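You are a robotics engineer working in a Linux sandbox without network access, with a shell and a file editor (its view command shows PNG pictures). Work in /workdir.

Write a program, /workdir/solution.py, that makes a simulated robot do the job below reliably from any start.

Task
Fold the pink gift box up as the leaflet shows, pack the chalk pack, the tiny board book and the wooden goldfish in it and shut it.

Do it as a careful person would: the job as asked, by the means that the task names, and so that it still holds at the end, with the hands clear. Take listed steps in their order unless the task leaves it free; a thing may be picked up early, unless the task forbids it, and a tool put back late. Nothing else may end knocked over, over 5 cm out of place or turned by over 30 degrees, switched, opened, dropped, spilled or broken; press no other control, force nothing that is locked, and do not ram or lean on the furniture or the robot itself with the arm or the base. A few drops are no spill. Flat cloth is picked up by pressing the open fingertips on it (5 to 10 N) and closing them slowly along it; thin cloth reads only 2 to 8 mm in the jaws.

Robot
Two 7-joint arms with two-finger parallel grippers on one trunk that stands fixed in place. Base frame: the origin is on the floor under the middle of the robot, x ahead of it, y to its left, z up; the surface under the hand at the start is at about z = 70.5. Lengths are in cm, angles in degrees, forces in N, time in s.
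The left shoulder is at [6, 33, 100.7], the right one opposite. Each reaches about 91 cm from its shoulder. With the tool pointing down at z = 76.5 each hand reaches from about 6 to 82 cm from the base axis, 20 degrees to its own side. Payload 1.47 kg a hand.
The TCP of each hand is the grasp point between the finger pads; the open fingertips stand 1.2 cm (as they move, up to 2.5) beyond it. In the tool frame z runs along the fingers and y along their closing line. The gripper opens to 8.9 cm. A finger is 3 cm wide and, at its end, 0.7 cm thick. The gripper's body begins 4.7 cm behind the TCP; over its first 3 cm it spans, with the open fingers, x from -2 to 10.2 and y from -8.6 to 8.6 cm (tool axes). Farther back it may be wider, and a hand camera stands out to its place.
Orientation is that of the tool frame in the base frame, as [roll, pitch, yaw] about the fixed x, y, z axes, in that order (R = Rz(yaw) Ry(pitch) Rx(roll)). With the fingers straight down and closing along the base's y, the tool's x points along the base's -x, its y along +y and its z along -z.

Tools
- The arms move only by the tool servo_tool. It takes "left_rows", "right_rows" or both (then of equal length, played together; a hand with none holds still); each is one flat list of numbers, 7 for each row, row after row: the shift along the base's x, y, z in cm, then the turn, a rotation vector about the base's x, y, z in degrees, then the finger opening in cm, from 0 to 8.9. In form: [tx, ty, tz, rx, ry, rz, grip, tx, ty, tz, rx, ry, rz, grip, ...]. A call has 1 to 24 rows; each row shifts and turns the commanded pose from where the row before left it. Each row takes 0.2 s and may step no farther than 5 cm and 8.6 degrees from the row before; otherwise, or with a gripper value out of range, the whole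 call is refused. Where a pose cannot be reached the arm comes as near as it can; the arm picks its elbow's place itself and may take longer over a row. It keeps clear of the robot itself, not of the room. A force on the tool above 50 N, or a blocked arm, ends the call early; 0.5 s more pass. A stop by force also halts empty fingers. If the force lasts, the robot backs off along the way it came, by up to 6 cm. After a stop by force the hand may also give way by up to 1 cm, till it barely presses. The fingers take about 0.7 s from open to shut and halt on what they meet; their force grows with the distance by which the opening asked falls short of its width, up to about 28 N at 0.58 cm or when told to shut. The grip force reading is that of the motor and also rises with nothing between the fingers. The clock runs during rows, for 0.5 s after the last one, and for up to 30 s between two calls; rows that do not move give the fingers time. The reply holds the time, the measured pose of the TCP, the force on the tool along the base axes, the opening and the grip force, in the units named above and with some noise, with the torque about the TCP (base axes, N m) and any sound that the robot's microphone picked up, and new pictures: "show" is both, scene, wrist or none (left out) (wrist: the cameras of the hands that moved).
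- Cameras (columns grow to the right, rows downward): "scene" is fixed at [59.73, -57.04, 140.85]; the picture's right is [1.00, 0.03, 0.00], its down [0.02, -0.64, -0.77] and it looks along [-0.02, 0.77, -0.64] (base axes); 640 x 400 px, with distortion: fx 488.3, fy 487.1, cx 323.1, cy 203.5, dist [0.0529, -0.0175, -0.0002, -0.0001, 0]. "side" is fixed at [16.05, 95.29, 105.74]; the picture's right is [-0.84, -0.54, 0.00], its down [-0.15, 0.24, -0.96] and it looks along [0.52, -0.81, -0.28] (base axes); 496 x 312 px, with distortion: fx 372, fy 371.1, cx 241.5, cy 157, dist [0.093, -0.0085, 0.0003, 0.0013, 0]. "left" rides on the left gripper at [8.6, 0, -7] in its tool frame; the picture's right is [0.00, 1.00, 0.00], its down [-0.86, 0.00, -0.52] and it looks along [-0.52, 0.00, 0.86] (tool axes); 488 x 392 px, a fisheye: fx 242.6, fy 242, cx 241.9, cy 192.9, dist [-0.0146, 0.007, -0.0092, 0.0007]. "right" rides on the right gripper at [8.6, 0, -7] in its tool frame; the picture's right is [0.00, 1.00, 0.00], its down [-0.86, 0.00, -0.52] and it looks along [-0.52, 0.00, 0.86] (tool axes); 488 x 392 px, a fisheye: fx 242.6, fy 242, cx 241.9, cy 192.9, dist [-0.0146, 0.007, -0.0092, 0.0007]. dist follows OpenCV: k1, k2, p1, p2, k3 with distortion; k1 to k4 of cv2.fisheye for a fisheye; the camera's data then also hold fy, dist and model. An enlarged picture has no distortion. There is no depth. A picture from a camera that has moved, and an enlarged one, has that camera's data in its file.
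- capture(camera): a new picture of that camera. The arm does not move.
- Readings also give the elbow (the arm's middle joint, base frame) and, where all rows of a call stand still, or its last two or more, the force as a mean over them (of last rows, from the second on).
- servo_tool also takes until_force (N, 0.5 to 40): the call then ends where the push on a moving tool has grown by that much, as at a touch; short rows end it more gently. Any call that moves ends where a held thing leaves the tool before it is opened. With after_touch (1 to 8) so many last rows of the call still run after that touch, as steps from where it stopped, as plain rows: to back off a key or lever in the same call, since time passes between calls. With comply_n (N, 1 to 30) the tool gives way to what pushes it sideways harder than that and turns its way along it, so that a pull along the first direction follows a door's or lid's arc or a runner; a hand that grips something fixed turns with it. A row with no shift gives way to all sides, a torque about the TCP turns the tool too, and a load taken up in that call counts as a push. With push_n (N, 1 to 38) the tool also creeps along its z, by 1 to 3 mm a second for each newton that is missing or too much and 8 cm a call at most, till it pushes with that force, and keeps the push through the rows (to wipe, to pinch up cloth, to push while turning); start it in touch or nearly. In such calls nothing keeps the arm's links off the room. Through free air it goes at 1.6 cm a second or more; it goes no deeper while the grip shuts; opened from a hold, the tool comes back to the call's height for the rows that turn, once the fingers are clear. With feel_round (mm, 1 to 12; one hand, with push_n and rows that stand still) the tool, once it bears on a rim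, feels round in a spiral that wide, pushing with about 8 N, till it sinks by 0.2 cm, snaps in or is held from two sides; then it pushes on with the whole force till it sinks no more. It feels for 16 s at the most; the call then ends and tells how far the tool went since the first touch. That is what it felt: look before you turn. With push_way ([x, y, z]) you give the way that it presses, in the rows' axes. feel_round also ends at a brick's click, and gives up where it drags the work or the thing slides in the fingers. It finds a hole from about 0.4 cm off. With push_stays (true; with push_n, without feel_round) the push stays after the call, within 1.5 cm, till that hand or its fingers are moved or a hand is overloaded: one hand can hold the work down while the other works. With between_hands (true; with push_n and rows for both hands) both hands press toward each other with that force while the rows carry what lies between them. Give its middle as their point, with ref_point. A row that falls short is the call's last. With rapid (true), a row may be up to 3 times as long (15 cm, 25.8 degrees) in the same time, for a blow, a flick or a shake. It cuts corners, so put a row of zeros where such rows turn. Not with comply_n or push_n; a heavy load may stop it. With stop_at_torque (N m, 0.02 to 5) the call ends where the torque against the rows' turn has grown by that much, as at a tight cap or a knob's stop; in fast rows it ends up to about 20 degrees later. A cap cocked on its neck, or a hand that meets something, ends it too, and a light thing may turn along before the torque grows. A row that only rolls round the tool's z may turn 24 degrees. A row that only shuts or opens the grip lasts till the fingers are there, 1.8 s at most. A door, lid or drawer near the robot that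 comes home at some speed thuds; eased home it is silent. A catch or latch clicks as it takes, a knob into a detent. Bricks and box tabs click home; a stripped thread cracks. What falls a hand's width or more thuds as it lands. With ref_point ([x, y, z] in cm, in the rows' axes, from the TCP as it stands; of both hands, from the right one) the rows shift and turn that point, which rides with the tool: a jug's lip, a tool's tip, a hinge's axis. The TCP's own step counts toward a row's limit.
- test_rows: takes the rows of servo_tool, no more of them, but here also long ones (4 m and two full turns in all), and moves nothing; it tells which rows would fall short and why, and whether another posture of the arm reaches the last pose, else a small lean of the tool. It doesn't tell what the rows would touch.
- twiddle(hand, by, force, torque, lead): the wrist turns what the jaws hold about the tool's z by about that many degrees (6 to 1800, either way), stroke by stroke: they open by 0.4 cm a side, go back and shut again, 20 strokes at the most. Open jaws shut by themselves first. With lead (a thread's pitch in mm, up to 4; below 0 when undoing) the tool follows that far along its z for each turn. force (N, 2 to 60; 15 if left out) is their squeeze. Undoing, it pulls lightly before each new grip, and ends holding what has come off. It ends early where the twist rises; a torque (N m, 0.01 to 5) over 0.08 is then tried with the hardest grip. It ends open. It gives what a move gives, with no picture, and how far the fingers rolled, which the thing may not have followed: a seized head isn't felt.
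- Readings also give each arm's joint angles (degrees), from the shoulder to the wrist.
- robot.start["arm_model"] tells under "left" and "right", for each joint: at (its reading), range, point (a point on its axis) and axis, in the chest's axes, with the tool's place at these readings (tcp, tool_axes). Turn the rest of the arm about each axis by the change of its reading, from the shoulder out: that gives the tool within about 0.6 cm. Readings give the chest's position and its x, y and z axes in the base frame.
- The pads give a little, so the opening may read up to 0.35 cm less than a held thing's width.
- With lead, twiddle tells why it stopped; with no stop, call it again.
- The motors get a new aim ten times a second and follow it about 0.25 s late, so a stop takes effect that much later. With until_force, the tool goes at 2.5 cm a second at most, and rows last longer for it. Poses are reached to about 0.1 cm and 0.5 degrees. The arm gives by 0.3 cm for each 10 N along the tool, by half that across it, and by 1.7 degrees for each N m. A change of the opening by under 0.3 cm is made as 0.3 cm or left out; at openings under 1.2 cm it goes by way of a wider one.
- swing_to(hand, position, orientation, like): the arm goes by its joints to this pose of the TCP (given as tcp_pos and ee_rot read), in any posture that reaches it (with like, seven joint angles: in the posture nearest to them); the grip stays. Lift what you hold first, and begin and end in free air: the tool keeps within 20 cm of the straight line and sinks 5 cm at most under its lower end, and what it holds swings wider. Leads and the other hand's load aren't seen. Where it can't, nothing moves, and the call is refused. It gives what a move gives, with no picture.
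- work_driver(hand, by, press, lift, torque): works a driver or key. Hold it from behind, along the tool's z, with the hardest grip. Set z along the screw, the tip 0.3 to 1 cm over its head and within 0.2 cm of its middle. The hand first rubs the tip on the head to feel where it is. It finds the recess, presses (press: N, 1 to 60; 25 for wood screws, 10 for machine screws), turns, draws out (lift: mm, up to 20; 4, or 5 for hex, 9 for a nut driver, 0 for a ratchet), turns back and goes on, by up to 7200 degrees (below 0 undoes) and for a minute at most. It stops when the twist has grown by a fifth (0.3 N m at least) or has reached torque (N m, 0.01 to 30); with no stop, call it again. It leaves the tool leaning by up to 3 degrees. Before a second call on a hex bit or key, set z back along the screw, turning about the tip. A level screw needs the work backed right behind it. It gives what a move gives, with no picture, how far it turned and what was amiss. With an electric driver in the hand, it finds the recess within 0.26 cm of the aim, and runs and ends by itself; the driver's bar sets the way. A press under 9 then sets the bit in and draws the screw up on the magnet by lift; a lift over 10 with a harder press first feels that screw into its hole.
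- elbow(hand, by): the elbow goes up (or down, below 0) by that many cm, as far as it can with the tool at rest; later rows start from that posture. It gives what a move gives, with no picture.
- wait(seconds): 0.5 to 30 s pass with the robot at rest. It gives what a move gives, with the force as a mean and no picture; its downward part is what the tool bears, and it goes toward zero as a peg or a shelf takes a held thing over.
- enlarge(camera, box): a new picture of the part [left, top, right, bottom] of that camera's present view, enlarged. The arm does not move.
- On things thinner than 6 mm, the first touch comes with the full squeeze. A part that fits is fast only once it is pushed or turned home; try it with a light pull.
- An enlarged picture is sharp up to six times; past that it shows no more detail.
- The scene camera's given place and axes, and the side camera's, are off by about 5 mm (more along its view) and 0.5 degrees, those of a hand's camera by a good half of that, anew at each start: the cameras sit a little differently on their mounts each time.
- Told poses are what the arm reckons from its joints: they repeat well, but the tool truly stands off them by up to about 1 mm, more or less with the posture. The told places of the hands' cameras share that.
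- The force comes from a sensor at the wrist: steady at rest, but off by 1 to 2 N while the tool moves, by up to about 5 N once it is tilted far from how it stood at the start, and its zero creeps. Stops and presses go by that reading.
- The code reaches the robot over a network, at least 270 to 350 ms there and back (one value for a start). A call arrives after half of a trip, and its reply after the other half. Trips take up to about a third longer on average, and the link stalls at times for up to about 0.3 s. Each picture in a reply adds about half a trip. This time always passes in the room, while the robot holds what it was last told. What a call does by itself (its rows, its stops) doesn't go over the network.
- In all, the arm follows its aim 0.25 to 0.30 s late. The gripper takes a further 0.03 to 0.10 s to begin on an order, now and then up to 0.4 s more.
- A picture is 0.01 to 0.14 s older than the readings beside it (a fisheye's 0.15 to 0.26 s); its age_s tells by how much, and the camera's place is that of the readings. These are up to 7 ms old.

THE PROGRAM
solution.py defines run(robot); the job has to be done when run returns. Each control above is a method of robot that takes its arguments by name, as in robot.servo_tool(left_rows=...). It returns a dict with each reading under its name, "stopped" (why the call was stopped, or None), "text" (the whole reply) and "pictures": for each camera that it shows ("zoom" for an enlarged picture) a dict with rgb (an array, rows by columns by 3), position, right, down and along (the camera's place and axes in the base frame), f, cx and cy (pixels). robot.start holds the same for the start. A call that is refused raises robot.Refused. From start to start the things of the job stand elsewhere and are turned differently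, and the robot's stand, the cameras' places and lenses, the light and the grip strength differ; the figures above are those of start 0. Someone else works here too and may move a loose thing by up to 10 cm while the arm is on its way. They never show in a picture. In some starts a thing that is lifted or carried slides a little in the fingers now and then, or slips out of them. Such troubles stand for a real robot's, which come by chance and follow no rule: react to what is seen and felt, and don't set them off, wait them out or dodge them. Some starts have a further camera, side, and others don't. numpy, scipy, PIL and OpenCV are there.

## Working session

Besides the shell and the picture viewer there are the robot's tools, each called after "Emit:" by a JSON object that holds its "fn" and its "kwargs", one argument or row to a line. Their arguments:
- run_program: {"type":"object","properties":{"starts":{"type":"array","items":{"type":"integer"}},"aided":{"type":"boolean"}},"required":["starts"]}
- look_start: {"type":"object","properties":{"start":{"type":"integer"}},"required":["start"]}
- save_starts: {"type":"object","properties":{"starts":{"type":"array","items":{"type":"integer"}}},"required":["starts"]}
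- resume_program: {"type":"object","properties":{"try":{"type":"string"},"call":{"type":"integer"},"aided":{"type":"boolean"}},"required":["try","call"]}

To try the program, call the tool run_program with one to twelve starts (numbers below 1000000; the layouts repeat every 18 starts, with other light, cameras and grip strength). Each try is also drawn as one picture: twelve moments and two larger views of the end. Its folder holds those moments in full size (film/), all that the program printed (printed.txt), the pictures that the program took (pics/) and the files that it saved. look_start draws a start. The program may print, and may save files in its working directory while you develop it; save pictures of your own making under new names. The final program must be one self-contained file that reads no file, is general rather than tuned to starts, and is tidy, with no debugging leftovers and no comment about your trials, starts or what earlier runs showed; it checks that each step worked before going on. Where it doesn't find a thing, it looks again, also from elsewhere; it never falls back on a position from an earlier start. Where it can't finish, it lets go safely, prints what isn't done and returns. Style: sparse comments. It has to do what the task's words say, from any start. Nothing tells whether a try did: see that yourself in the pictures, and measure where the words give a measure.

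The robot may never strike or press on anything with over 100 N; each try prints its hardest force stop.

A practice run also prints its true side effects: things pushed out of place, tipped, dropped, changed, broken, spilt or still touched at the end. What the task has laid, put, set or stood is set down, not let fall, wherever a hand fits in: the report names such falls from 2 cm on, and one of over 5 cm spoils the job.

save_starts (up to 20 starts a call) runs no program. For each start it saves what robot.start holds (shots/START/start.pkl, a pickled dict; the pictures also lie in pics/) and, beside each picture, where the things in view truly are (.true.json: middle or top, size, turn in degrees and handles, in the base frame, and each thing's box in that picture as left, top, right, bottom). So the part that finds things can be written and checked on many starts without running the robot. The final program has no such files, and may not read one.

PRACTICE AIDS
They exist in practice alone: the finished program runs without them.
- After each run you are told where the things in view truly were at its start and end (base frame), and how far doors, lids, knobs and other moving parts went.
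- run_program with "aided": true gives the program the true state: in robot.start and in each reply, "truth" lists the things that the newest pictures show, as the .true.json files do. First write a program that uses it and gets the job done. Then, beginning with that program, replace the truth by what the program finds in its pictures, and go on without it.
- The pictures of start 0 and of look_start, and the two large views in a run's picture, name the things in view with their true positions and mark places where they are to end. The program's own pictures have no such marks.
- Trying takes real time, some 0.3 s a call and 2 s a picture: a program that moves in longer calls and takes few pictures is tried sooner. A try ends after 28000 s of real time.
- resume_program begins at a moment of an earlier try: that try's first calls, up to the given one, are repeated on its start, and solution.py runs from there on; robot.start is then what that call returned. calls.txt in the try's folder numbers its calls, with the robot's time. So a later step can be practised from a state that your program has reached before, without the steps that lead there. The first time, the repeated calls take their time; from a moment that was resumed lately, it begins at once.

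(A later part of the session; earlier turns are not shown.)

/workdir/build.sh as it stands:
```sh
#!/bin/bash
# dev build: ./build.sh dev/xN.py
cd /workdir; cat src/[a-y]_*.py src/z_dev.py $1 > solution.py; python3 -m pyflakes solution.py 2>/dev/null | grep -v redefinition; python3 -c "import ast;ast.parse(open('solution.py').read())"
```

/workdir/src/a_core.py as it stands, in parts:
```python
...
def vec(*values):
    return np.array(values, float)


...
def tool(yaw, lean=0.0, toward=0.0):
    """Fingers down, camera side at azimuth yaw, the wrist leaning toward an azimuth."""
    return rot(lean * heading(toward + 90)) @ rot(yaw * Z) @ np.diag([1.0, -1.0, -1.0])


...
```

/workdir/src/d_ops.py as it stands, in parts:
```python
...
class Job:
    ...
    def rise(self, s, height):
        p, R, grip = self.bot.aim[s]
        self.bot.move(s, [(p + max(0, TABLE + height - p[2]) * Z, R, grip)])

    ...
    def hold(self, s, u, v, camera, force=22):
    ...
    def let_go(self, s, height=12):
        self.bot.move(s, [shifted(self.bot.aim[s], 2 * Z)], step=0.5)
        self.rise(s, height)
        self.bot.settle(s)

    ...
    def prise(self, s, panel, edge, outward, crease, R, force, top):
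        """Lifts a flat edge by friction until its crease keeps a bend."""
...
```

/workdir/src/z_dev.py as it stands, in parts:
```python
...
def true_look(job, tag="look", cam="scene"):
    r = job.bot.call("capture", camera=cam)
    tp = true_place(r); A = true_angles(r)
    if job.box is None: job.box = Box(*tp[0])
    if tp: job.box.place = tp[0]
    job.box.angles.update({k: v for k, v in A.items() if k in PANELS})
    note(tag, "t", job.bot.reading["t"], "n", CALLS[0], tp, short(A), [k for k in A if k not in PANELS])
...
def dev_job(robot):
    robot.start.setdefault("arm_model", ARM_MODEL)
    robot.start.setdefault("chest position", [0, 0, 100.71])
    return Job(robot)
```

Emit:
{"fn": "run_program", "kwargs": {
  "starts": [2],
  "aided": true
}}

```text
start 2: the program ran to its end; ended at 150 s after 72 calls; force stops 0; side effects: gift box is still touched; picture: runs/021_start2/film.png
truly, at the start (base frame, cm): pink gift box middle [50.4, 26.2, 70.6], turned -85.0 degrees; chalk pack middle [53.6, -12.2, 71.9], turned -98.0 degrees; pink gift box inside top [50.8, 26.3, 70.8], turned -85.0 degrees; tiny board book middle [48.6, -22.7, 71.9], turned -81.0 degrees; wooden goldfish middle [44.8, -11.4, 71.9], turned -85.0 degrees; pink gift box right outer wall middle [51.3, 14.5, 70.6], turned to -0.0 degrees (shut 90.0, open 0.0); pink gift box front wall middle [42.1, 25.6, 70.6], turned to 0.0 degrees (shut 90.0, open 0.0); pink gift box right front ear middle [43.1, 14.7, 70.6], turned to -0.0 degrees (shut 90.0, open 0.0); pink gift box right wall top middle [51.6, 11.3, 70.6], turned to 0.0 degrees (shut 90.0, open 0.0); pink gift box back wall middle [58.7, 26.9, 70.6], turned to -0.0 degrees (shut 90.0, open 0.0); pink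 gift box right back ear middle [59.4, 16.0, 70.6], turned to 0.0 degrees (shut 90.0, open 0.0); pink gift box right inner wall middle [51.8, 8.1, 70.6], turned to 0.0 degrees (shut 90.0, open 0.0); wooden play tray middle [48.8, -18.2, 71.2], turned -93.0 degrees; pink gift box left outer wall middle [49.4, 37.9, 70.6], turned to -0.0 degrees (shut 90.0, open 0.0); pink gift box left front ear middle [41.4, 36.4, 70.6], turned to -0.0 degrees (shut 90.0, open 0.0); pink gift box left back ear middle [57.6, 37.7, 70.6], turned to 0.0 degrees (shut 90.0, open 0.0)
truly, at the end (base frame, cm): pink gift box middle [43.5, 20.6, 70.6], turned -89.0 degrees; chalk pack middle [53.6, -12.2, 71.9], turned -98.0 degrees; pink gift box inside top [43.9, 20.6, 70.8], turned -89.0 degrees; tiny board book middle [48.6, -22.7, 71.9], turned -81.0 degrees; wooden goldfish middle [44.8, -11.4, 71.9], turned -85.0 degrees; pink gift box front wall middle [35.2, 20.5, 70.7], turned to 0.0 degrees (shut 90.0, open 0.0); pink gift box left lid wing middle [59.8, 30.7, 70.7], turned to 0.9 degrees (shut 90.0, open 0.0); pink gift box right outer wall middle [43.7, 8.9, 70.7], turned to 0.0 degrees (shut 90.0, open 0.0); pink gift box back wall middle [51.8, 20.8, 70.7], turned to 0.4 degrees (shut 90.0, open 0.0); pink gift box right front ear middle [35.5, 9.6, 70.7], turned to 0.0 degrees (shut 90.0, open 0.0); pink gift box right back ear middle [51.8, 9.9, 70.7], turned to 0.0 degrees (shut 90.0, open 0.0); pink gift box right wall top middle [43.7, 5.6, 70.7], turned to 0.0 degrees (shut 90.0, open 0.0); pink gift box tuck flap middle [67.7, 21.0, 70.7], turned to 0.3 degrees (shut 90.0, open 0.0); pink gift box lid middle [59.9, 20.9, 70.7], turned to -0.7 degrees (shut 90.0,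 open 0.0); pink gift box left outer wall middle [43.3, 32.4, 70.7], turned to 0.0 degrees (shut 90.0, open 0.0); pink gift box left back ear middle [51.5, 31.6, 70.7], turned to 0.0 degrees (shut 90.0, open 0.0)
truly, parts that move: pink gift box right outer wall turns from 90 (shut) to 0 (open) degrees: -0 at the start, -0 to 0.1 on the way, 0 at the end; pink gift box front wall turns from 90 (shut) to 0 (open) degrees: 0 at the start, 0 to 0 on the way, 0 at the end; pink gift box right front ear turns from 90 (shut) to 0 (open) degrees: -0 at the start, -0 to -0 on the way, 0 at the end; pink gift box right wall top turns from 90 (shut) to 0 (open) degrees: 0 at the start, 0 to 0 on the way, 0 at the end; pink gift box back wall turns from 90 (shut) to 0 (open) degrees: -0 at the start, -0 to 9.8 on the way, 0.4 at the end; pink gift box right back ear turns from 90 (shut) to 0 (open) degrees: 0 at the start, 0 to 0 on the way, 0 at the end; pink gift box right inner wall turns from 90 (shut) to 0 (open) degrees: 0 at the start, 0 to 0 on the way, -0 at the end; pink gift box left outer wall turns from 90 (shut) to 0 (open) degrees: -0 at the start, -0 to -0 on the way, 0 at the end
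```

```bash
cd /workdir; ./lg
```

```text
== runs/021_start2
look t 0.0 n 1 (array([50.4 , 26.2 ,  4.65]), 0, 70.6)  []
   stopped 9 stopped in row 3 (left hand): the held thing left the tool; the commanded pose is now the measured one
look t 24.8 n 11 (array([44.7 , 20.6 , -2.98]), 0, 70.7)  []
   stopped 17 stopped in row 2 (left hand): the held thing left the tool; the commanded pose is now the measured one
look t 40.4 n 20 (array([43.6 , 20.6 ,  0.38]), 0, 70.7)  []
[31.7, -69.9, -32.8, 180.9, -54.7, 45.4, 134.4]
hold [-4.95 -6.77 19.16]
hold [-3.19 -3.09 21.35]
hold [-1.91 -2.22 21.5 ]
look t 56.7 n 29 (array([43.8 , 20.9 ,  0.34]), 0, 70.6)  []
   ! 30 ["left hand out of reach, approached as far as the arm can: row 3 (row 3: the arm would meet the robot's body; short by 2.8 cm and 0.0 degrees)"]
   ! 31 ["left hand out of reach, approached as far as the arm can: row 1 (row 1: the arm would meet the robot's body; short by 2.6 cm and 0.0 degrees)"]
  front 45   err [ 0.77  2.16 12.96] [ 0.  0. -0.] F [-0.1 -0.1 -0.2] w 5.52 |  | d [0. 0. 0.] tilt 0 n 33
  front      err [ 0.8   2.24 13.02] [-0.  0. -0.] F [0.2 0.2 0. ] w 3.13 |  | d [0. 0. 0.] tilt 0 n 35
FRONT t 95.2 n 39 (array([43.8 , 20.9 ,  0.34]), 0, 70.6)  []
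[82.0, -67.1, -58.0, 144.0, -51.2, 79.1, 141.7]
hold [-3.76 -6.75 19.34]
hold [-2.66 -4.85 21.84]
hold [-1.23 -2.27 21.45]
look t 124.2 n 54 (array([43.6 , 20.7 ,  0.55]), 0, 70.6)  []
table -0.045863986500212145
  edge       err [-0.59 -0.17  0.03] [ 0. -1.  0.] F [4.  0.7 1.1] w 0.00 |  | d [ 0.  -0.1  0.1] tilt 0 n 63
  prise 10   err [-0.6  -0.13 -0.01] [ 0. -1.  0.] F [8.  2.1 0.3] w 0.00 | back=4 lw=2 lid=4 | d [0.  0.  0.1] tilt 0 n 65
  prise 20   err [-0.65 -0.11 -0.02] [ 0. -0.  0.] F [8.2 3.  0.8] w 0.00 | back=7 lw=5 lid=7 | d [-0.1 -0.1  0.2] tilt 0 n 67
  prise 30   err [-0.54 -0.11  0.19] [ 0. -1.  0.] F [9.2 2.9 1.8] w 0.00 | back=10 lw=7 lid=12 | d [-0.1 -0.1  0.4] tilt 0 n 69
BACKLIFT t 149.4 n 72 (array([43.5 , 20.6 ,  0.99]), 0, 70.6) lw=1 lid=-1 []
```

```bash
cd /workdir && cat > dev/x2.py <<'E'
def run(robot):
    job = dev_job(robot); bot = job.bot
    true_look(job)
    job.let_go(-1, 6)
    job.hold(-1, 0, 4.5, 0, 26); true_look(job)
    job.rise(1, 12)
    job.prise(1, "front", vec(-11.15, -4, 0), -U, "front", tool(90), 14, 39); true_look(job)
    job.rise(1, 12)
    job.prise(1, "left wing", vec(20.2, 10.2, 0), vec(0.948, 0.317, 0), "lid", tool(108.5), 8.5, 51); true_look(job)
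    job.rise(1, 15)
E
./build.sh dev/x2.py
```

```text
(no output)
```

Emit:
{"fn": "resume_program", "kwargs": {
  "try": "018_start2",
  "call": 21,
  "aided": true
}}

```text
start 2: the program ran to its end; ended at 113 s after 48 calls; force stops 0; side effects: gift box is still touched; picture: runs/022_start2/film.png
truly, at the start (base frame, cm): pink gift box middle [50.4, 26.2, 70.6], turned -85.0 degrees; chalk pack middle [53.6, -12.2, 71.9], turned -98.0 degrees; pink gift box inside top [50.8, 26.3, 70.8], turned -85.0 degrees; tiny board book middle [48.6, -22.7, 71.9], turned -81.0 degrees; wooden goldfish middle [44.8, -11.4, 71.9], turned -85.0 degrees; pink gift box right outer wall middle [51.3, 14.5, 70.6], turned to -0.0 degrees (shut 90.0, open 0.0); pink gift box front wall middle [42.1, 25.6, 70.6], turned to 0.0 degrees (shut 90.0, open 0.0); pink gift box right front ear middle [43.1, 14.7, 70.6], turned to -0.0 degrees (shut 90.0, open 0.0); pink gift box right wall top middle [51.6, 11.3, 70.6], turned to 0.0 degrees (shut 90.0, open 0.0); pink gift box back wall middle [58.7, 26.9, 70.6], turned to -0.0 degrees (shut 90.0, open 0.0); pink gift box right back ear middle [59.4, 16.0, 70.6], turned to 0.0 degrees (shut 90.0, open 0.0); pink gift box right inner wall middle [51.8, 8.1, 70.6], turned to 0.0 degrees (shut 90.0, open 0.0); wooden play tray middle [48.8, -18.2, 71.2], turned -93.0 degrees; pink gift box left outer wall middle [49.4, 37.9, 70.6], turned to -0.0 degrees (shut 90.0, open 0.0); pink gift box left front ear middle [41.4, 36.4, 70.6], turned to -0.0 degrees (shut 90.0, open 0.0); pink gift box left back ear middle [57.6, 37.7, 70.6], turned to 0.0 degrees (shut 90.0, open 0.0)
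truly, at the end (base frame, cm): pink gift box middle [50.5, 21.6, 70.6], turned -86.0 degrees; chalk pack middle [53.6, -12.2, 71.9], turned -98.0 degrees; pink gift box inside top [50.9, 21.6, 70.8], turned -86.0 degrees; tiny board book middle [48.6, -22.7, 71.9], turned -81.0 degrees; wooden goldfish middle [44.8, -11.4, 71.9], turned -85.0 degrees; pink gift box right outer wall middle [51.4, 9.9, 70.7], turned to 0.1 degrees (shut 90.0, open 0.0); pink gift box back wall middle [58.8, 22.2, 70.6], turned to -0.0 degrees (shut 90.0, open 0.0); pink gift box right back ear middle [59.4, 11.3, 70.7], turned to 0.1 degrees (shut 90.0, open 0.0); pink gift box right wall top middle [51.6, 6.6, 70.7], turned to -0.0 degrees (shut 90.0, open 0.0); pink gift box front wall middle [42.2, 21.0, 70.7], turned to 0.2 degrees (shut 90.0, open 0.0); pink gift box right front ear middle [43.1, 10.1, 70.7], turned to 0.0 degrees (shut 90.0, open 0.0); pink gift box right inner wall middle [51.8, 3.5, 70.7], turned to -0.0 degrees (shut 90.0, open 0.0); left birch drawer middle [53.1, 14.4, 59.1], slid to 0.0 (shut 0.0, open 30.4); pink gift box left lid wing middle [66.1, 32.6, 71.6], turned to 0.5 degrees (shut 90.0, open 0.0); pink gift box right lid wing middle [67.6, 13.0, 71.6], turned to 0.0 degrees (shut 90.0, open 0.0); pink gift box lid middle [66.8, 22.8, 71.6], turned to 10.4 degrees (shut 90.0, open 0.0)
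truly, parts that move: pink gift box right outer wall turns from 90 (shut) to 0 (open) degrees: -0 at the start, -0 to 0.1 on the way, 0.1 at the end; pink gift box front wall turns from 90 (shut) to 0 (open) degrees: 0 at the start, 0 to 0.2 on the way, 0.2 at the end; pink gift box right front ear turns from 90 (shut) to 0 (open) degrees: -0 at the start, -0 to -0 on the way, 0 at the end; pink gift box right wall top turns from 90 (shut) to 0 (open) degrees: 0 at the start, 0 to 0 on the way, -0 at the end; pink gift box back wall turns from 90 (shut) to 0 (open) degrees: -0 at the start, -0 to 11.2 on the way, -0 at the end; pink gift box right back ear turns from 90 (shut) to 0 (open) degrees: 0 at the start, 0 to 0.1 on the way, 0.1 at the end; pink gift box right inner wall turns from 90 (shut) to 0 (open) degrees: 0 at the start, 0 to 0 on the way, -0 at the end; pink gift box left outer wall turns from 90 (shut) to 0 (open) degrees: -0 at the start, -0 to 0.1 on the way, 0.1 at the end
```

```bash
cd /workdir; ./lg
```

```text
== runs/022_start2
look t 40.5 n 1 (array([50.5 , 21.8 ,  3.65]), 0, 70.6)  []
hold [-5.53 -7.29 22.14]
hold [-3.13 -4.06 24.96]
hold [-1.8  -2.03 25.08]
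look t 59.0 n 13 (array([50.3 , 21.6 ,  3.86]), 0, 70.6)  []
table -0.005863986500220547
  edge       err [ 0.5  -0.03  0.01] [ 0.  1. -0.] F [-9.9  0.1  7.9] w 0.00 |  | d [ 0.   0.1 -0. ] tilt 0 n 23
  prise 13   err [ 1.85 -0.01 -0.12] [-0.  0.  0.] F [ 0.2  0.1 -0.1] w 0.00 |  | d [ 0.4  0.1 -0.5] tilt 0 n 25
look t 80.3 n 28 (array([50.7 , 21.7 ,  3.32]), 0, 70.6)  []
table -0.03586398650020703
  edge       err [-0.64 -0.09  0.04] [ 0. -1.  0.] F [4.9 1.7 0.4] w 0.00 |  | d [-0.1 -0.1  0.5] tilt 0 n 38
  prise 17   err [-0.73 -0.04  0.07] [ 0. -1.  0.] F [8.1 3.2 0.7] w 0.00 | back=6 lw=4 lid=6 | d [-0.1 -0.1  0.7] tilt 0 n 40
  prise 34   err [-0.57 -0.02  0.22] [ 0. -1.  0.] F [9.  3.6 1.5] w 0.00 | back=11 lw=8 lid=13 | d [-0.2 -0.1  0.7] tilt 0 n 42
  prise 51   err [-0.59 -0.02  0.32] [ 0. -1.  0.] F [6.4 3.5 2.8] w 0.00 | back=6 lw=11 lid=37 | d [-0.2 -0.1  0.7] tilt 0 n 44
look t 111.0 n 47 (array([50.5 , 21.6 ,  4.04]), 0, 70.6) lid=10 []
```

```bash
cd /workdir; ls; ls src dev; cat build.sh; cat lg; wc -l src/*.py; cat src/a_core.py
```

```text
build.sh
c1.py
c2.py
chk.py
dev
lg
pics
runs
shots
solution.py
src
start0
tools_geom.py
tools_lay.py
tools_sheet.py
v
dev:
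e1.py
e2.py
e3.py
e4.py
e5.py
e6.py
e7.py
lib.py
x1.py
x2.py

src:
a_core.py
c_ways.py
d_ops.py
z_dev.py
#!/bin/bash
# dev build: ./build.sh dev/xN.py
cd /workdir; cat src/[a-y]_*.py src/z_dev.py $1 > solution.py; python3 -m pyflakes solution.py 2>/dev/null | grep -v redefinition; python3 -c "import ast;ast.parse(open('solution.py').read())"
#!/bin/bash
cd /workdir; for d in $(ls -d runs/* | tail -${1:-1}); do echo "== $d"; cat $d/log.txt; done
  278 src/a_core.py
   87 src/c_ways.py
  146 src/d_ops.py
   55 src/z_dev.py
  566 total
"""Fold the pink mailer box, pack the three toys from the tray in it and shut it."""
import cv2
import numpy as np
from scipy.spatial.transform import Rotation

TABLE = 70.5
CARD = 0.28
HAND = {1: "left", -1: "right"}
U, V, Z = np.eye(3)
FLIP = np.diag([1.0, -1.0, 1.0])


class Failed(Exception):
    pass


# ---------------------------------------------------------------- geometry

def vec(*values):
    return np.array(values, float)


def unit(v):
    return v / np.linalg.norm(v)


def sind(a):
    return np.sin(np.radians(a))


def cosd(a):
    return np.cos(np.radians(a))


def wrap(a):
    return (a + 180) % 360 - 180


def azimuth(v):
    return np.degrees(np.arctan2(v[1], v[0]))


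def heading(a):
    return vec(cosd(a), sind(a), 0)


def rot(v):
    return cv2.Rodrigues(np.radians(np.asarray(v, float)))[0]


def rotvec(R):
    return np.degrees(Rotation.from_matrix(R).as_rotvec())


def span(a, b, step):
    return np.linspace(a, b, int(np.ceil(abs(b - a) / step)) + 1)


def tool(yaw, lean=0.0, toward=0.0):
    """Fingers down, camera side at azimuth yaw, the wrist leaning toward an azimuth."""
    return rot(lean * heading(toward + 90)) @ rot(yaw * Z) @ np.diag([1.0, -1.0, -1.0])


def tilt_and_yaw(R):
    axis = np.cross(-Z, R[:, 2])
    size = np.linalg.norm(axis)
    tilt = axis / max(size, 1e-9) * np.degrees(np.arctan2(size, -R[2, 2]))
    return tilt, azimuth(rot(-tilt) @ R[:, 0])


def tip_length(grip):
    """How far the fingertips stand beyond the TCP."""
    return np.sqrt(5.5 ** 2 - (grip / 2 - 0.9) ** 2) - 2.99


def tips_at(point, R, grip, pad=None):
    """The pose with the fingertips at a point: their middle, or the pad on the side `pad`."""
    side = 0 if pad is None else np.sign(R[:, 1] @ pad) * grip / 2
    return point - R @ vec(0, side, tip_length(grip)), R, grip


def shifted(pose, by):
    return pose[0] + by, pose[1], pose[2]


def backed(pose, by):
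    return shifted(pose, -by * pose[1][:, 2])


# ---------------------------------------------------------------- the blank

def _both(half):
    return half + [(u, -v) for u, v in reversed(half) if v]


def _panels():
    """name: (parent, point on the crease, crease axis, outline); u runs to the lid, v to the left."""
    notch = [(-11.15 + 1.05 * cosd(a), 1.05 * sind(a)) for a in (90, 60, 30, 0)]
    corner = [(24.65 + 2.1 * sind(a), 5.1 + 2.1 * cosd(a)) for a in (0, 22.5, 45, 67.5, 90)]
    ear = [(5.68, 8.5), (5.68, 13.0), (6.1, 13.42), (9.38, 13.42), (10.73, 10.95), (10.93, 8.5)]
    panels = {
        "floor": (None, None, None, _both([(-5.4, 8.83), (5.4, 8.83)])),
        "front": ("floor", -5.4 * U, V, _both([(-5.4, 8.5), (-11.15, 8.5)] + notch)),
        "back": ("floor", 5.4 * U, -V, _both([(5.4, 8.5), (11.2, 8.5)])),
        "lid": ("back", 11.2 * U, -V, _both([(11.2, 7.82), (21.55, 7.82)])),
        "flap": ("lid", 21.55 * U, -V, _both([(21.55, 7.2)] + corner)),
    }
    for s, name in HAND.items():
        for part, parent, crease, outline in (
                ("front ear", "front", 8.5, [(-u, v) for u, v in ear]),
                ("back ear", "back", 8.5, ear),
                ("wing", "lid", 7.82, [(11.35, 7.82), (11.6, 8.8), (12.3, 9.85), (13.9, 11.35), (15.9, 12.55),
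                                       (19.38, 12.55), (20.97, 7.82)]),
                ("outer", "floor", 8.83, [(-5.53, 8.83), (-5.53, 14.65), (5.53, 14.65), (5.53, 8.83)]),
                ("top", name + " outer", 14.65, [(-5.15, 14.65), (-5.15, 15.31), (5.15, 15.31), (5.15, 14.65)]),
                ("inner", name + " top", 15.31, [(-5.15, 15.31), (-4.85, 20.82), (4.85, 20.82), (5.15, 15.31)])):
            panels[name + " " + part] = (parent, s * crease * V, s * U, [(u, s * v) for u, v in outline])
    return panels


PANELS = _panels()


def panel_frame(name, angles):
    """Turn and shift that take the flat blank's (u, v, 0) to this panel's middle plane in the box frame."""
    parent, point, axis, _ = PANELS[name]
    if parent is None:
        return np.eye(3), CARD / 2 * Z
    R, t = panel_frame(parent, angles)
    if not angles.get(name):
        return R, t
    Q = rot(axis * angles[name])
    return R @ Q, t + R @ (point - Q @ point)


def outside_at(name, angles, u, v):
    """A point on a panel's outer face, and the panel's axes."""
    R, t = panel_frame(name, angles)
    return t + R @ vec(u, v, -CARD / 2), R


class Box:
    def __init__(self, x, y, yaw):
        self.place = vec(x, y, yaw)
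        self.angles = dict.fromkeys(PANELS, 0.0)

    @property
    def centre(self):
        return vec(*self.place[:2], TABLE)

    @property
    def axes(self):
        return rot(self.place[2] * Z)

    def point(self, p):
        return self.centre + np.asarray(p) @ self.axes.T

    def world(self, way, side=1):
        """Poses planned in the box frame for its left side, in the base frame for the given side."""
        M = np.eye(3) if side > 0 else FLIP
        return [(self.point(M @ p), self.axes @ M @ R @ M, g) for p, R, g in way]


# ---------------------------------------------------------------- the arms

class Arm:
    def __init__(self, start, name):
        model, chest = start["arm_model"][name], vec(*start["chest position"])
        self.sign = 1 if name == "right" else -1
        self.at, self.limits = np.array(model["at"]), np.array(model["range"])
        self.points = np.array(model["point"]) + chest
        self.axes = np.array([unit(vec(*a)) for a in model["axis"]])
        self.tcp = np.array(model["tcp"]) + chest
        self.R = Rotation.from_matrix(np.array(model["tool_axes"]).T).as_matrix()
        self.shoulder = self.points[0]

    def twist(self, p, R):
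        """The camera side's azimuth, counted from the direction in which the arm stretches."""
        return wrap(tilt_and_yaw(R)[1] - azimuth(p - self.shoulder))

    def forward(self, q):
        R, t, points, axes = np.eye(3), np.zeros(3), [], []
        for p, a, turn in zip(self.points, self.axes, q - self.at):
            points.append(R @ p + t)
            axes.append(R @ a)
            Q = rot(a * turn)
            t, R = t + R @ (p - Q @ p), R @ Q
        return R @ self.tcp + t, R @ self.R, np.array(points), np.array(axes)

    def solve(self, p, R):
        """Joint angles with the elbow up for a pose, and by how much they miss it."""
        q = vec(self.sign * azimuth(p - self.shoulder), 25, 0, 100, 0, 50, -self.sign * self.twist(p, R))
        for i in range(60):
            x, Q, points, axes = self.forward(q)
            miss = np.r_[(p - x) / 30, np.radians(rotvec(R @ Q.T))]
            J = np.r_[np.cross(axes, x - points).T / 30, axes.T]
            inverse = J.T @ np.linalg.inv(J @ J.T + (1e-4 + 0.02 * miss @ miss) * np.eye(6))
            ease = np.zeros(7)
            ease[2] = -np.radians(q[2]) * 0.5 * (i < 45)
            step = np.degrees(inverse @ (miss - J @ ease) + ease)
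            step *= min(1, 15 / max(np.abs(step).max(), 1e-9))
            q = np.clip(q + step, self.limits[:, 0] + 1, self.limits[:, 1] - 1)
            if np.abs(step).max() < 0.02:
                break
        return q, 30 * np.linalg.norm(miss)


class Robot:
    """Keeps the commanded pose of each hand and moves the hands through lists of (TCP, axes, opening)."""

    def __init__(self, robot):
        self.api, self.reading = robot, robot.start
        self.arms = {s: Arm(robot.start, name) for s, name in HAND.items()}
        self.aim = {s: self.pose(s) for s in HAND}

    def call(self, control, **arguments):
        reply = getattr(self.api, control)(**arguments)
        if "left_tcp_pos" in reply:
            self.reading = reply
        return reply

    def pose(self, s):
        r, name = self.reading, HAND[s]
        R = Rotation.from_euler("xyz", r[name + "_ee_rot"], degrees=True).as_matrix()
        return vec(*r[name + "_tcp_pos"]), R, float(np.clip(r[name + "_grip_width"], 0, 8.9))

    def tips(self, s):
        p, R, grip = self.pose(s)
        return p + R[:, 2] * tip_length(grip)

    def force(self, s):
        return vec(*self.reading.get(HAND[s] + "_mean force", self.reading[HAND[s] + "_wrist_force"]))

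    def move(self, s, way, step=3.0, turn=7.0, rest=0, **options):
        """Returns why the move was stopped, or None."""
        poses = [self.aim[s]]
        for p1, R1, g1 in way:
            p, R, g = poses[-1]
            spin = rotvec(R1 @ R.T)
            n = max(1, int(np.ceil(max(np.linalg.norm(p1 - p) / step, np.linalg.norm(spin) / turn) - 1e-6)))
            poses += [(p + (p1 - p) * f, rot(spin * f) @ R, g + (g1 - g) * f) for f in np.arange(1, n + 1) / n]
        poses += poses[-1:] * rest
        for i in range(0, len(poses) - 1, 24):
            part = poses[i:i + 25]
            rows = [[*(b[0] - a[0]), *rotvec(b[1] @ a[1].T), b[2]] for a, b in zip(part, part[1:])]
            reply = self.call("servo_tool", **{HAND[s] + "_rows": np.ravel(rows).round(5).tolist()}, **options)
            self.aim[s] = part[-1]
            if reply["stopped"]:
                self.aim[s] = self.pose(s)[:2] + part[-1][2:]
                return reply["stopped"]
        return None

    def stay(self, s, rows, **options):
        return self.move(s, [self.aim[s]], rest=rows - 1, **options)

    def settle(self, s):
        """In free air the hand is where it is told to be."""
        self.stay(s, 2)
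        self.aim[s] = self.pose(s)[:2] + self.aim[s][2:]

    def swing(self, s, pose):
        p, R, _ = pose
        self.call("swing_to", hand=HAND[s], position=p.tolist(), like=self.arms[s].solve(p, R)[0].tolist(),
                  orientation=Rotation.from_matrix(R).as_euler("xyz", degrees=True).tolist())
        self.aim[s] = (p, R, self.aim[s][2])

    def glide(self, s, pose):
        """A straight move in free air that turns the wrist the way round in which it has room."""
        arm, (p0, R0, g0), (p1, R1, g1) = self.arms[s], self.aim[s], pose
        tilt0, tilt1 = tilt_and_yaw(R0)[0], tilt_and_yaw(R1)[0]
        twist0, twist1 = arm.twist(p0, R0), arm.twist(p1, R1)
        n = int(max(np.linalg.norm(p1 - p0) / 3.5, (np.linalg.norm(tilt1 - tilt0) + abs(twist1 - twist0)) / 7)) + 1
        way = []
        for f in np.arange(1, n + 1) / n:
            p = p0 + (p1 - p0) * f
            yaw = azimuth(p - arm.shoulder) + twist0 + (twist1 - twist0) * f
            way.append((p, rot(tilt0 + (tilt1 - tilt0) * f) @ tool(yaw), g0 + (g1 - g0) * f))
        return self.move(s, way, step=4.5, turn=8.4)
```

```bash
cd /workdir; cat src/c_ways.py; cat src/d_ops.py; cat src/z_dev.py; cat dev/x2.py
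```

```text
# ---------------------------------------------------------------- ways of the fingertips (box frame, left side)

FINGERTIPS = np.array([(x * a, y * b, z) for a in (1, -1) for b in (1, -1) for x, y, z in (
    (1.2, 0.65, 0), (1.48, 0.65, -0.12), (1.6, 0.65, -0.4), (0.7, 1.3, -1.0))])


def holder_pose(u, v, camera):
    """Shut fingers, leaning out to the side, that stand on the card at (u, v)."""
    return tips_at(vec(u, v - 0.5, CARD + 0.42), tool(camera, 40, 90), 0.0)


def poke(point, normal, R):
    """Shut fingers that touch a face at this point."""
    return tips_at(point - normal * np.max(FINGERTIPS @ R.T @ normal), R, 0.0)


def pad_behind(edge, along, normal, R, grip, depth, outward):
    """The outer pad behind a panel's edge, with the fingertip `depth` past that edge."""
    if R[:, 2] @ normal < 0:
        return tips_at(edge + depth * R[:, 2], R, grip, outward)
    return tips_at(edge - depth * along - 1.3 * abs(R[:, 0] @ normal) * normal, R, grip, outward)


def front_lift_way(a, past):
    point, _ = outside_at("front", {"front": a}, past - 11.15, 3.5)
    return tips_at(point + 0.06 * Z, tool(90, np.interp(a, [10, 45], [5, 15]), 180), 5.5, -U)


def front_way(a):
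    edge, axes = outside_at("front", {"front": a}, -11.15, 3.5)
    R = rot(-np.interp(a, [0, 45, 90], [30, 15, 0]) * V) @ rot(-np.interp(a, [45, 100], [0, 15]) * U) @ tool(90)
    grip = np.interp(a, [60, 110], [5.5, 3.0])
    return pad_behind(edge, -axes[:, 0], axes[:, 2], R, grip, np.interp(a, [0, 45], [2.0, 1.3]), -U)


def back_lift_way(a, past):
    """A pad on the left wing's front edge, `past` cm into it."""
    out = vec(0.948, 0.317, 0)
    point, axes = outside_at("left wing", {"back": a}, *(vec(20.2, 10.2, 0) - past * out)[:2])
    facing = np.degrees(np.arctan(0.334 * cosd(a)))
    return tips_at(point + 0.06 * Z, tool(facing + 90, 5, facing), 5.5, U)


def back_way(a):
    edge, axes = outside_at("flap", {"back": a}, 26.75, 0)
    return pad_behind(edge, axes[:, 0], axes[:, 2], tool(90), 5.5, 2.0, U)


def ear_way(wall, wall_angle, b):
    ear, front = "left " + wall + " ear", wall == "front"
    point, axes = outside_at(ear, {wall: wall_angle, ear: b}, -8.2 if front else 8.1, 11.9)
    if front:
        R = tool(90, 10, 90)
    else:
        toward = np.interp(b, [0, 90, 150], [70, 135, 145])
        R = tool(toward - 180, np.interp(b, [0, 90], [50, 40]), toward)
    return poke(point, axes[:, 2], R)


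def side_tool(out, forward):
    return rot(-out * U) @ rot(-forward * V) @ tool(0)


def side_lift_way(a, past):
    point, _ = outside_at("left inner", {"left outer": a}, 0, 20.82 - past)
    R = side_tool(np.interp(a, [10, 40, 90], [5, 20, 0]), np.interp(a, [40, 90], [0, 22]))
    return tips_at(point + 0.06 * Z, R, 5.5, V)


def bent(b):
    return {"left outer": 90, "left top": min(b, 90), "left inner": max(b - 90, 0)}


def side_roll_way(b):
    edge, axes = outside_at("left inner", bent(b), 0, 20.82)
    grip = np.interp(b, [0, 60], [5.5, 2.2])
    return pad_behind(edge, axes[:, 1], axes[:, 2], side_tool(0, 22), grip, 1.3, V)


def side_fork_way(b):
    """The inner finger presses the inner wall down while the outer one backs the outer wall."""
    point, axes = outside_at("left inner", bent(b), 0, 15.31 + np.interp(b, [90, 180], [3.9, 4.4]))
    R = side_tool(0, 22)
    point = point - 1.3 * abs(R[:, 0] @ axes[:, 2]) * axes[:, 2]
    return tips_at(point, R, np.interp(b, [90, 150, 180], [9.4, 9.1, 8.97]) - point[1], -V)


# ---------------------------------------------------------------- the job

class Job:
    def __init__(self, robot):
        self.bot = Robot(robot)
        self.box = None

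    def go(self, s, way, **options):
        return self.bot.move(s, self.box.world(way, s), **options)

    def glide(self, s, pose):
        self.bot.glide(s, self.box.world([pose], s)[0])

    def rise(self, s, height):
        p, R, grip = self.bot.aim[s]
        self.bot.move(s, [(p + max(0, TABLE + height - p[2]) * Z, R, grip)])

    def drag(self, goal):
        bot, start = self.bot, self.box.place.copy()
        pose = tips_at(vec(0, 11.7, CARD), tool(90), 8.4)
        self.glide(1, shifted(pose, 10 * Z))
        self.go(1, [shifted(pose, 1.2 * Z)])
        self.go(1, [shifted(pose, -0.5 * Z)], step=0.3, until_force=4)
        push = dict(push_n=12, push_way=[0, 0, -1])
        bot.stay(1, 5, **push)
        sunk = (bot.aim[1][0] - self.box.world([pose])[0][0])[2] * Z
        way = [shifted(Box(*(start + (goal - start) * f)).world([pose])[0], sunk) for f in span(0, 1, 0.2)[1:]]
        bot.move(1, way, step=0.7, turn=2.5, rest=2, **push)
        bot.move(1, [shifted(bot.aim[1], 4 * Z)], step=1)
        self.box.place = goal

    def hold(self, s, u, v, camera, force=22):
        bot, pose = self.bot, holder_pose(u, v, camera)
        self.glide(s, shifted(pose, 9 * Z))
        self.go(s, [shifted(pose, 3 * Z)])
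        bot.settle(s)
        self.go(s, [shifted(pose, 0.8 * Z)])
        self.go(s, [shifted(pose, -0.6 * Z)], step=0.3, until_force=4)
        slack = np.zeros(3)
        for rows in (10, 4, 4):
            bot.move(s, [shifted(bot.aim[s], slack)], rest=rows, push_n=force, push_way=[0, 0, -1], push_stays=True)
            slack = bot.force(s) * [1, 1, 0] / 35
            note("hold", bot.force(s))
            if np.linalg.norm(slack) < 0.04:
                break

    def let_go(self, s, height=12):
        self.bot.move(s, [shifted(self.bot.aim[s], 2 * Z)], step=0.5)
        self.rise(s, height)
        self.bot.settle(s)

    def table_under(self, s, pose):
        """Sets the fingertip of this pose on the table; returns how far that is from where it should be."""
        self.glide(s, shifted(pose, 8 * Z))
        self.go(s, [shifted(pose, 2.5 * Z)])
        self.bot.settle(s)
        self.go(s, [shifted(pose, 0.6 * Z)])
        self.go(s, [shifted(pose, -0.5 * Z)], step=0.15, until_force=2.5)
        off = self.bot.pose(s)[0][2] - TABLE - pose[0][2] - 0.03
        note("table", off)
        self.go(s, [shifted(pose, off * Z)], step=0.2)
        return off * Z

    def prise(self, s, panel, edge, outward, crease, R, force, top):
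        """Lifts a flat edge by friction until its crease keeps a bend."""
        bot = self.bot

        def at(a, past):
            point, axes = outside_at(panel, {crease: a}, *(edge - past * outward)[:2])
            return shifted(poke(point, -outward, R), 0.65 * abs(R[:, 1] @ Z) * Z), -axes @ outward

        off = self.table_under(s, at(0, -0.7)[0])
        self.go(s, [shifted(at(0, 0.3)[0], off)], step=0.2)
        mirror = self.box.axes @ (FLIP if s < 0 else np.eye(3))
        bot.stay(s, 6, push_n=force, push_way=(mirror @ at(0, 0)[1]).tolist())
        watch(self, s, "edge")
        bot.aim[s] = self.box.world([at(0, 0.3)[0]], s)[0]
        for a in np.linspace(0, top, 4)[:-1]:
            self.go(s, [at(a + top / 3 * f, 0.3)[0] for f in (0.5, 1)], step=0.3, push_n=force,
                    push_way=(mirror @ at(a + top / 6, 0)[1]).tolist())
            watch(self, s, "prise %d" % (a + top / 3))
            if np.linalg.norm(bot.force(s)) < 2:
                break
        self.go(s, [shifted(self.planned(s), 2.5 * outward)], step=0.5)
        bot.settle(s)

    def fold_front(self):
        self.glide(1, shifted(front_way(0), vec(-2.5, 0, 8)))
        self.go(1, [shifted(front_way(0), vec(-2.5, 0, 0))])
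        self.go(1, [front_way(a) for a in span(0, 45, 5)], step=0.6)
        watch(self, 1, "front 45")
        self.go(1, [front_way(a) for a in span(45, 142, 6)], step=0.7, rest=2)
        watch(self, 1, "front")
        self.bot.call("wait", seconds=20)
        self.go(1, [front_way(a) for a in span(142, 72, 6)], step=0.6)
        self.rise(1, 12)

    def lift_back(self):
        self.prise(1, "left wing", vec(20.2, 10.2, 0), vec(0.948, 0.317, 0), "lid", tool(108.5), 8.5, 30)

    def planned(self, s):
        p, R, grip = self.bot.aim[s]
        M = np.eye(3) if s > 0 else FLIP
        return M @ self.box.axes.T @ (p - self.box.centre), M @ self.box.axes.T @ R @ M, grip

    def fold_back(self):
        a = self.box.angles["back"] + self.box.angles["lid"] * 0.7
        self.glide(1, shifted(back_way(a), vec(2.5, 0, 6)))
        self.go(1, [shifted(back_way(a), vec(2.5, 0, 0))])
        self.go(1, [back_way(x) for x in span(a, 100, 4)], step=1.3)
        watch(self, 1, "back 100")
        self.go(1, [back_way(x) for x in span(100, 148, 4)], step=1.3, rest=2)
        watch(self, 1, "back")
        self.bot.call("wait", seconds=20)
        self.go(1, [back_way(x) for x in span(148, 76, 4)], step=1.2)
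        self.rise(1, 28)

    def fold_ear(self, s, wall):
        lean, now = self.box.angles[wall], self.box.angles[HAND[s] + " " + wall + " ear"]
        first = ear_way(wall, lean, now - 18)
        self.glide(s, backed(first, 9))
        self.go(s, [first], step=1.5)
        self.go(s, [ear_way(wall, lean, b) for b in span(now - 18, 152, 8)], step=0.7, rest=2)
        watch(self, s, wall + " ear")
        self.go(s, [ear_way(wall, lean, b) for b in span(152, 66, 8)], step=0.7)
        self.go(s, [backed(ear_way(wall, lean, 66), 8)], step=1.5)

    def fold_side(self, s):
        angles = span(0, 90, 3)
        self.lift_edge(s, side_lift_way, angles, np.interp(angles, [0, 15, 50, 90], [0.55, 0.9, 1.0, 1.3]))
        self.go(s, [side_roll_way(b) for b in span(0, 45, 7)], step=0.6)
        watch(self, s, "roll 45")
        self.go(s, [side_roll_way(b) for b in span(45, 86, 7)], step=0.6)
        watch(self, s, "roll 86")
        last, fork = side_roll_way(86), side_fork_way(86)
        self.go(s, [tips_at(fork[0] + fork[1] @ vec(0, fork[2] / 2, tip_length(fork[2])), last[1], last[2], -V)], step=0.5)
        watch(self, s, "over")
        self.go(s, [fork], step=0.25)
        watch(self, s, "fork")
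        for a, b in ((86, 120), (120, 150), (150, 180)):
            self.go(s, [side_fork_way(x) for x in span(a, b, 5)], step=0.4, rest=2)
            watch(self, s, "fork %d" % b)
        self.go(s, [side_fork_way(180)[:2] + (0.0,)], rest=5)
        watch(self, s, "pinch")


import builtins, pickle
_LOG = open("log.txt", "w")
np.set_printoptions(precision=2, suppress=True, linewidth=200)
def note(*a): builtins.print(*a, file=_LOG, flush=True)
print = note
NAMES = {"front wall": "front", "back wall": "back", "tuck flap": "flap"}
def _name(t):
    n = t["name"][14:]
    n = NAMES.get(n, n).replace(" outer wall", " outer").replace(" inner wall", " inner").replace(" wall top", " top").replace("lid wing", "wing")
    return n
def true_angles(r): return {_name(t): t["now"] for t in r.get("truth", []) if "now" in t and "gift" in t["name"]}
def short(A): return " ".join("%s=%.0f" % ("".join(w[0] for w in k.split()) if " " in k else k, v) for k, v in sorted(A.items()) if abs(v) > .5)
def true_place(r):
    T = {t["name"]: t for t in r["truth"]}
    b = T.get("pink gift box")
    if b is None: return None
    yaw = wrap(b["yaw"] + 90); c = np.array(b["centre"][:2]); num = 0; den = 25.
    for n, p in (("front wall", (-5.4, 0)), ("back wall", (5.4, 0)), ("left outer wall", (0, 8.83)), ("right outer wall", (0, -8.83))):
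        t = T.get("pink gift box " + n)
        if t: w = np.dot(p, p); num += w * wrap(azimuth(np.array(t["pivot"][:2]) - c) - azimuth(p) - yaw); den += w
    return vec(*c, yaw + num / den), b["tilt"], b["centre"][2]
def true_look(job, tag="look", cam="scene"):
    r = job.bot.call("capture", camera=cam)
    tp = true_place(r); A = true_angles(r)
    if job.box is None: job.box = Box(*tp[0])
    if tp: job.box.place = tp[0]
    job.box.angles.update({k: v for k, v in A.items() if k in PANELS})
    note(tag, "t", job.bot.reading["t"], "n", CALLS[0], tp, short(A), [k for k in A if k not in PANELS])
WATCH = [True]
def watch(job, s, tag):
    bot = job.bot; M = job.box.axes.T
    txt = "  %-10s err %s %s F %s w %.2f" % (tag, M @ (bot.pose(s)[0] - bot.aim[s][0]), rotvec(bot.pose(s)[1] @ bot.aim[s][1].T).round(0), (M @ bot.force(s)).round(1), bot.pose(s)[2])
    if WATCH[0]:
        r = bot.call("capture", camera="scene")
        if r.get("truth"):
            tp = true_place(r)
            txt += " | " + short(true_angles(r)) + (" | d %s tilt %s" % ((tp[0] - job.box.place).round(1), tp[1]) if tp else "")
    note(txt, "n", CALLS[0])
CALLS = [0]
_call = Robot.call
def _logged(self, control, **a):
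    r = _call(self, control, **a); CALLS[0] += 1
    ex = [l for l in r["text"].split("\n") if l.strip() and not l.startswith(("left_", "right_", "t:", "chest", "left joints", "right joints", "stopped", "picture", "Picture"))]
    if control in ("capture", "enlarge"): ex = []
    if ex: note("   !", CALLS[0], [e[:160] for e in ex])
    if r.get("stopped") and "until_force" not in a: note("   stopped", CALLS[0], r["stopped"][:120])
    return r
Robot.call = _logged
ARM_MODEL = {'left': {'at': [104.75, -36.23, -76.07, 120.16, -36.75, 73.64, -136.34], 'range': [[-175.0, 175.0], [-116.0, 118.0], [-175.0, 175.0], [-3.0, 181.0], [-175.0, 175.0], [-95.0, 178.0], [-175.0, 175.0]], 'point': [[6.0, 33.0, 0.0], [6.0, 33.0, 0.0], [10.41, 49.75, 23.63], [15.08, 47.47, 24.38], [43.29, 26.89, 20.67], [43.29, 26.89, 20.67], [48.78, 21.64, 10.97]], 'axis': [[0.0, 0.0, -1.0], [0.9671, -0.2545, 0.0], [-0.1504, -0.5716, -0.8066], [0.432, 0.6959, -0.5737], [-0.6932, 0.6631, 0.2823], [0.6913, 0.7225, 0.0003], [0.0002, -0.0007, 1.0]], 'slides': [False, False, False, False, False, False, False], 'tcp': [48.78, 21.65, -4.01], 'tool_axes': [[-1.0, 0.0014, 0.0002], [0.0014, 1.0, 0.0007], [-0.0002, 0.0007, -1.0]]}, 'right': {'at': [64.6, -11.17, -35.09, 120.96, -6.9, 68.36, -147.44], 'range': [[-175.0, 175.0], [-116.0, 118.0], [-175.0, 175.0], [-3.0, 181.0], [-175.0, 175.0], [-95.0, 178.0], [-175.0, 175.0]], 'point': [[6.0, -33.0, 0.0], [6.0, -33.0, 0.0], [3.57, -38.13, 28.75], [8.1, -35.61, 29.58], [37.82, -17.73, 24.1], [37.82, -17.73, 24.1], [44.23, -13.64, 14.4]], 'axis': [[0.0, 0.0, 1.0], [-0.9033, 0.4289, 0.0], [-0.0831, -0.175, 0.9811], [-0.4972, 0.8604, 0.1114], [0.7833, 0.5004, -0.3688], [-0.5385, 0.8427, -0.0004], [0.0002, -0.0003, -1.0]], 'slides': [False, False, False, False, False, False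, False], 'tcp': [44.23, -13.65, -0.58], 'tool_axes': [[-1.0, -0.0003, -0.0002], [-0.0003, 1.0, -0.0003], [0.0002, -0.0003, -1.0]]}}
def dev_job(robot):
    robot.start.setdefault("arm_model", ARM_MODEL)
    robot.start.setdefault("chest position", [0, 0, 100.71])
    return Job(robot)
def run(robot):
    job = dev_job(robot); bot = job.bot
    true_look(job)
    job.let_go(-1, 6)
    job.hold(-1, 0, 4.5, 0, 26); true_look(job)
    job.rise(1, 12)
    job.prise(1, "front", vec(-11.15, -4, 0), -U, "front", tool(90), 14, 39); true_look(job)
    job.rise(1, 12)
    job.prise(1, "left wing", vec(20.2, 10.2, 0), vec(0.948, 0.317, 0), "lid", tool(108.5), 8.5, 51); true_look(job)
    job.rise(1, 15)
```

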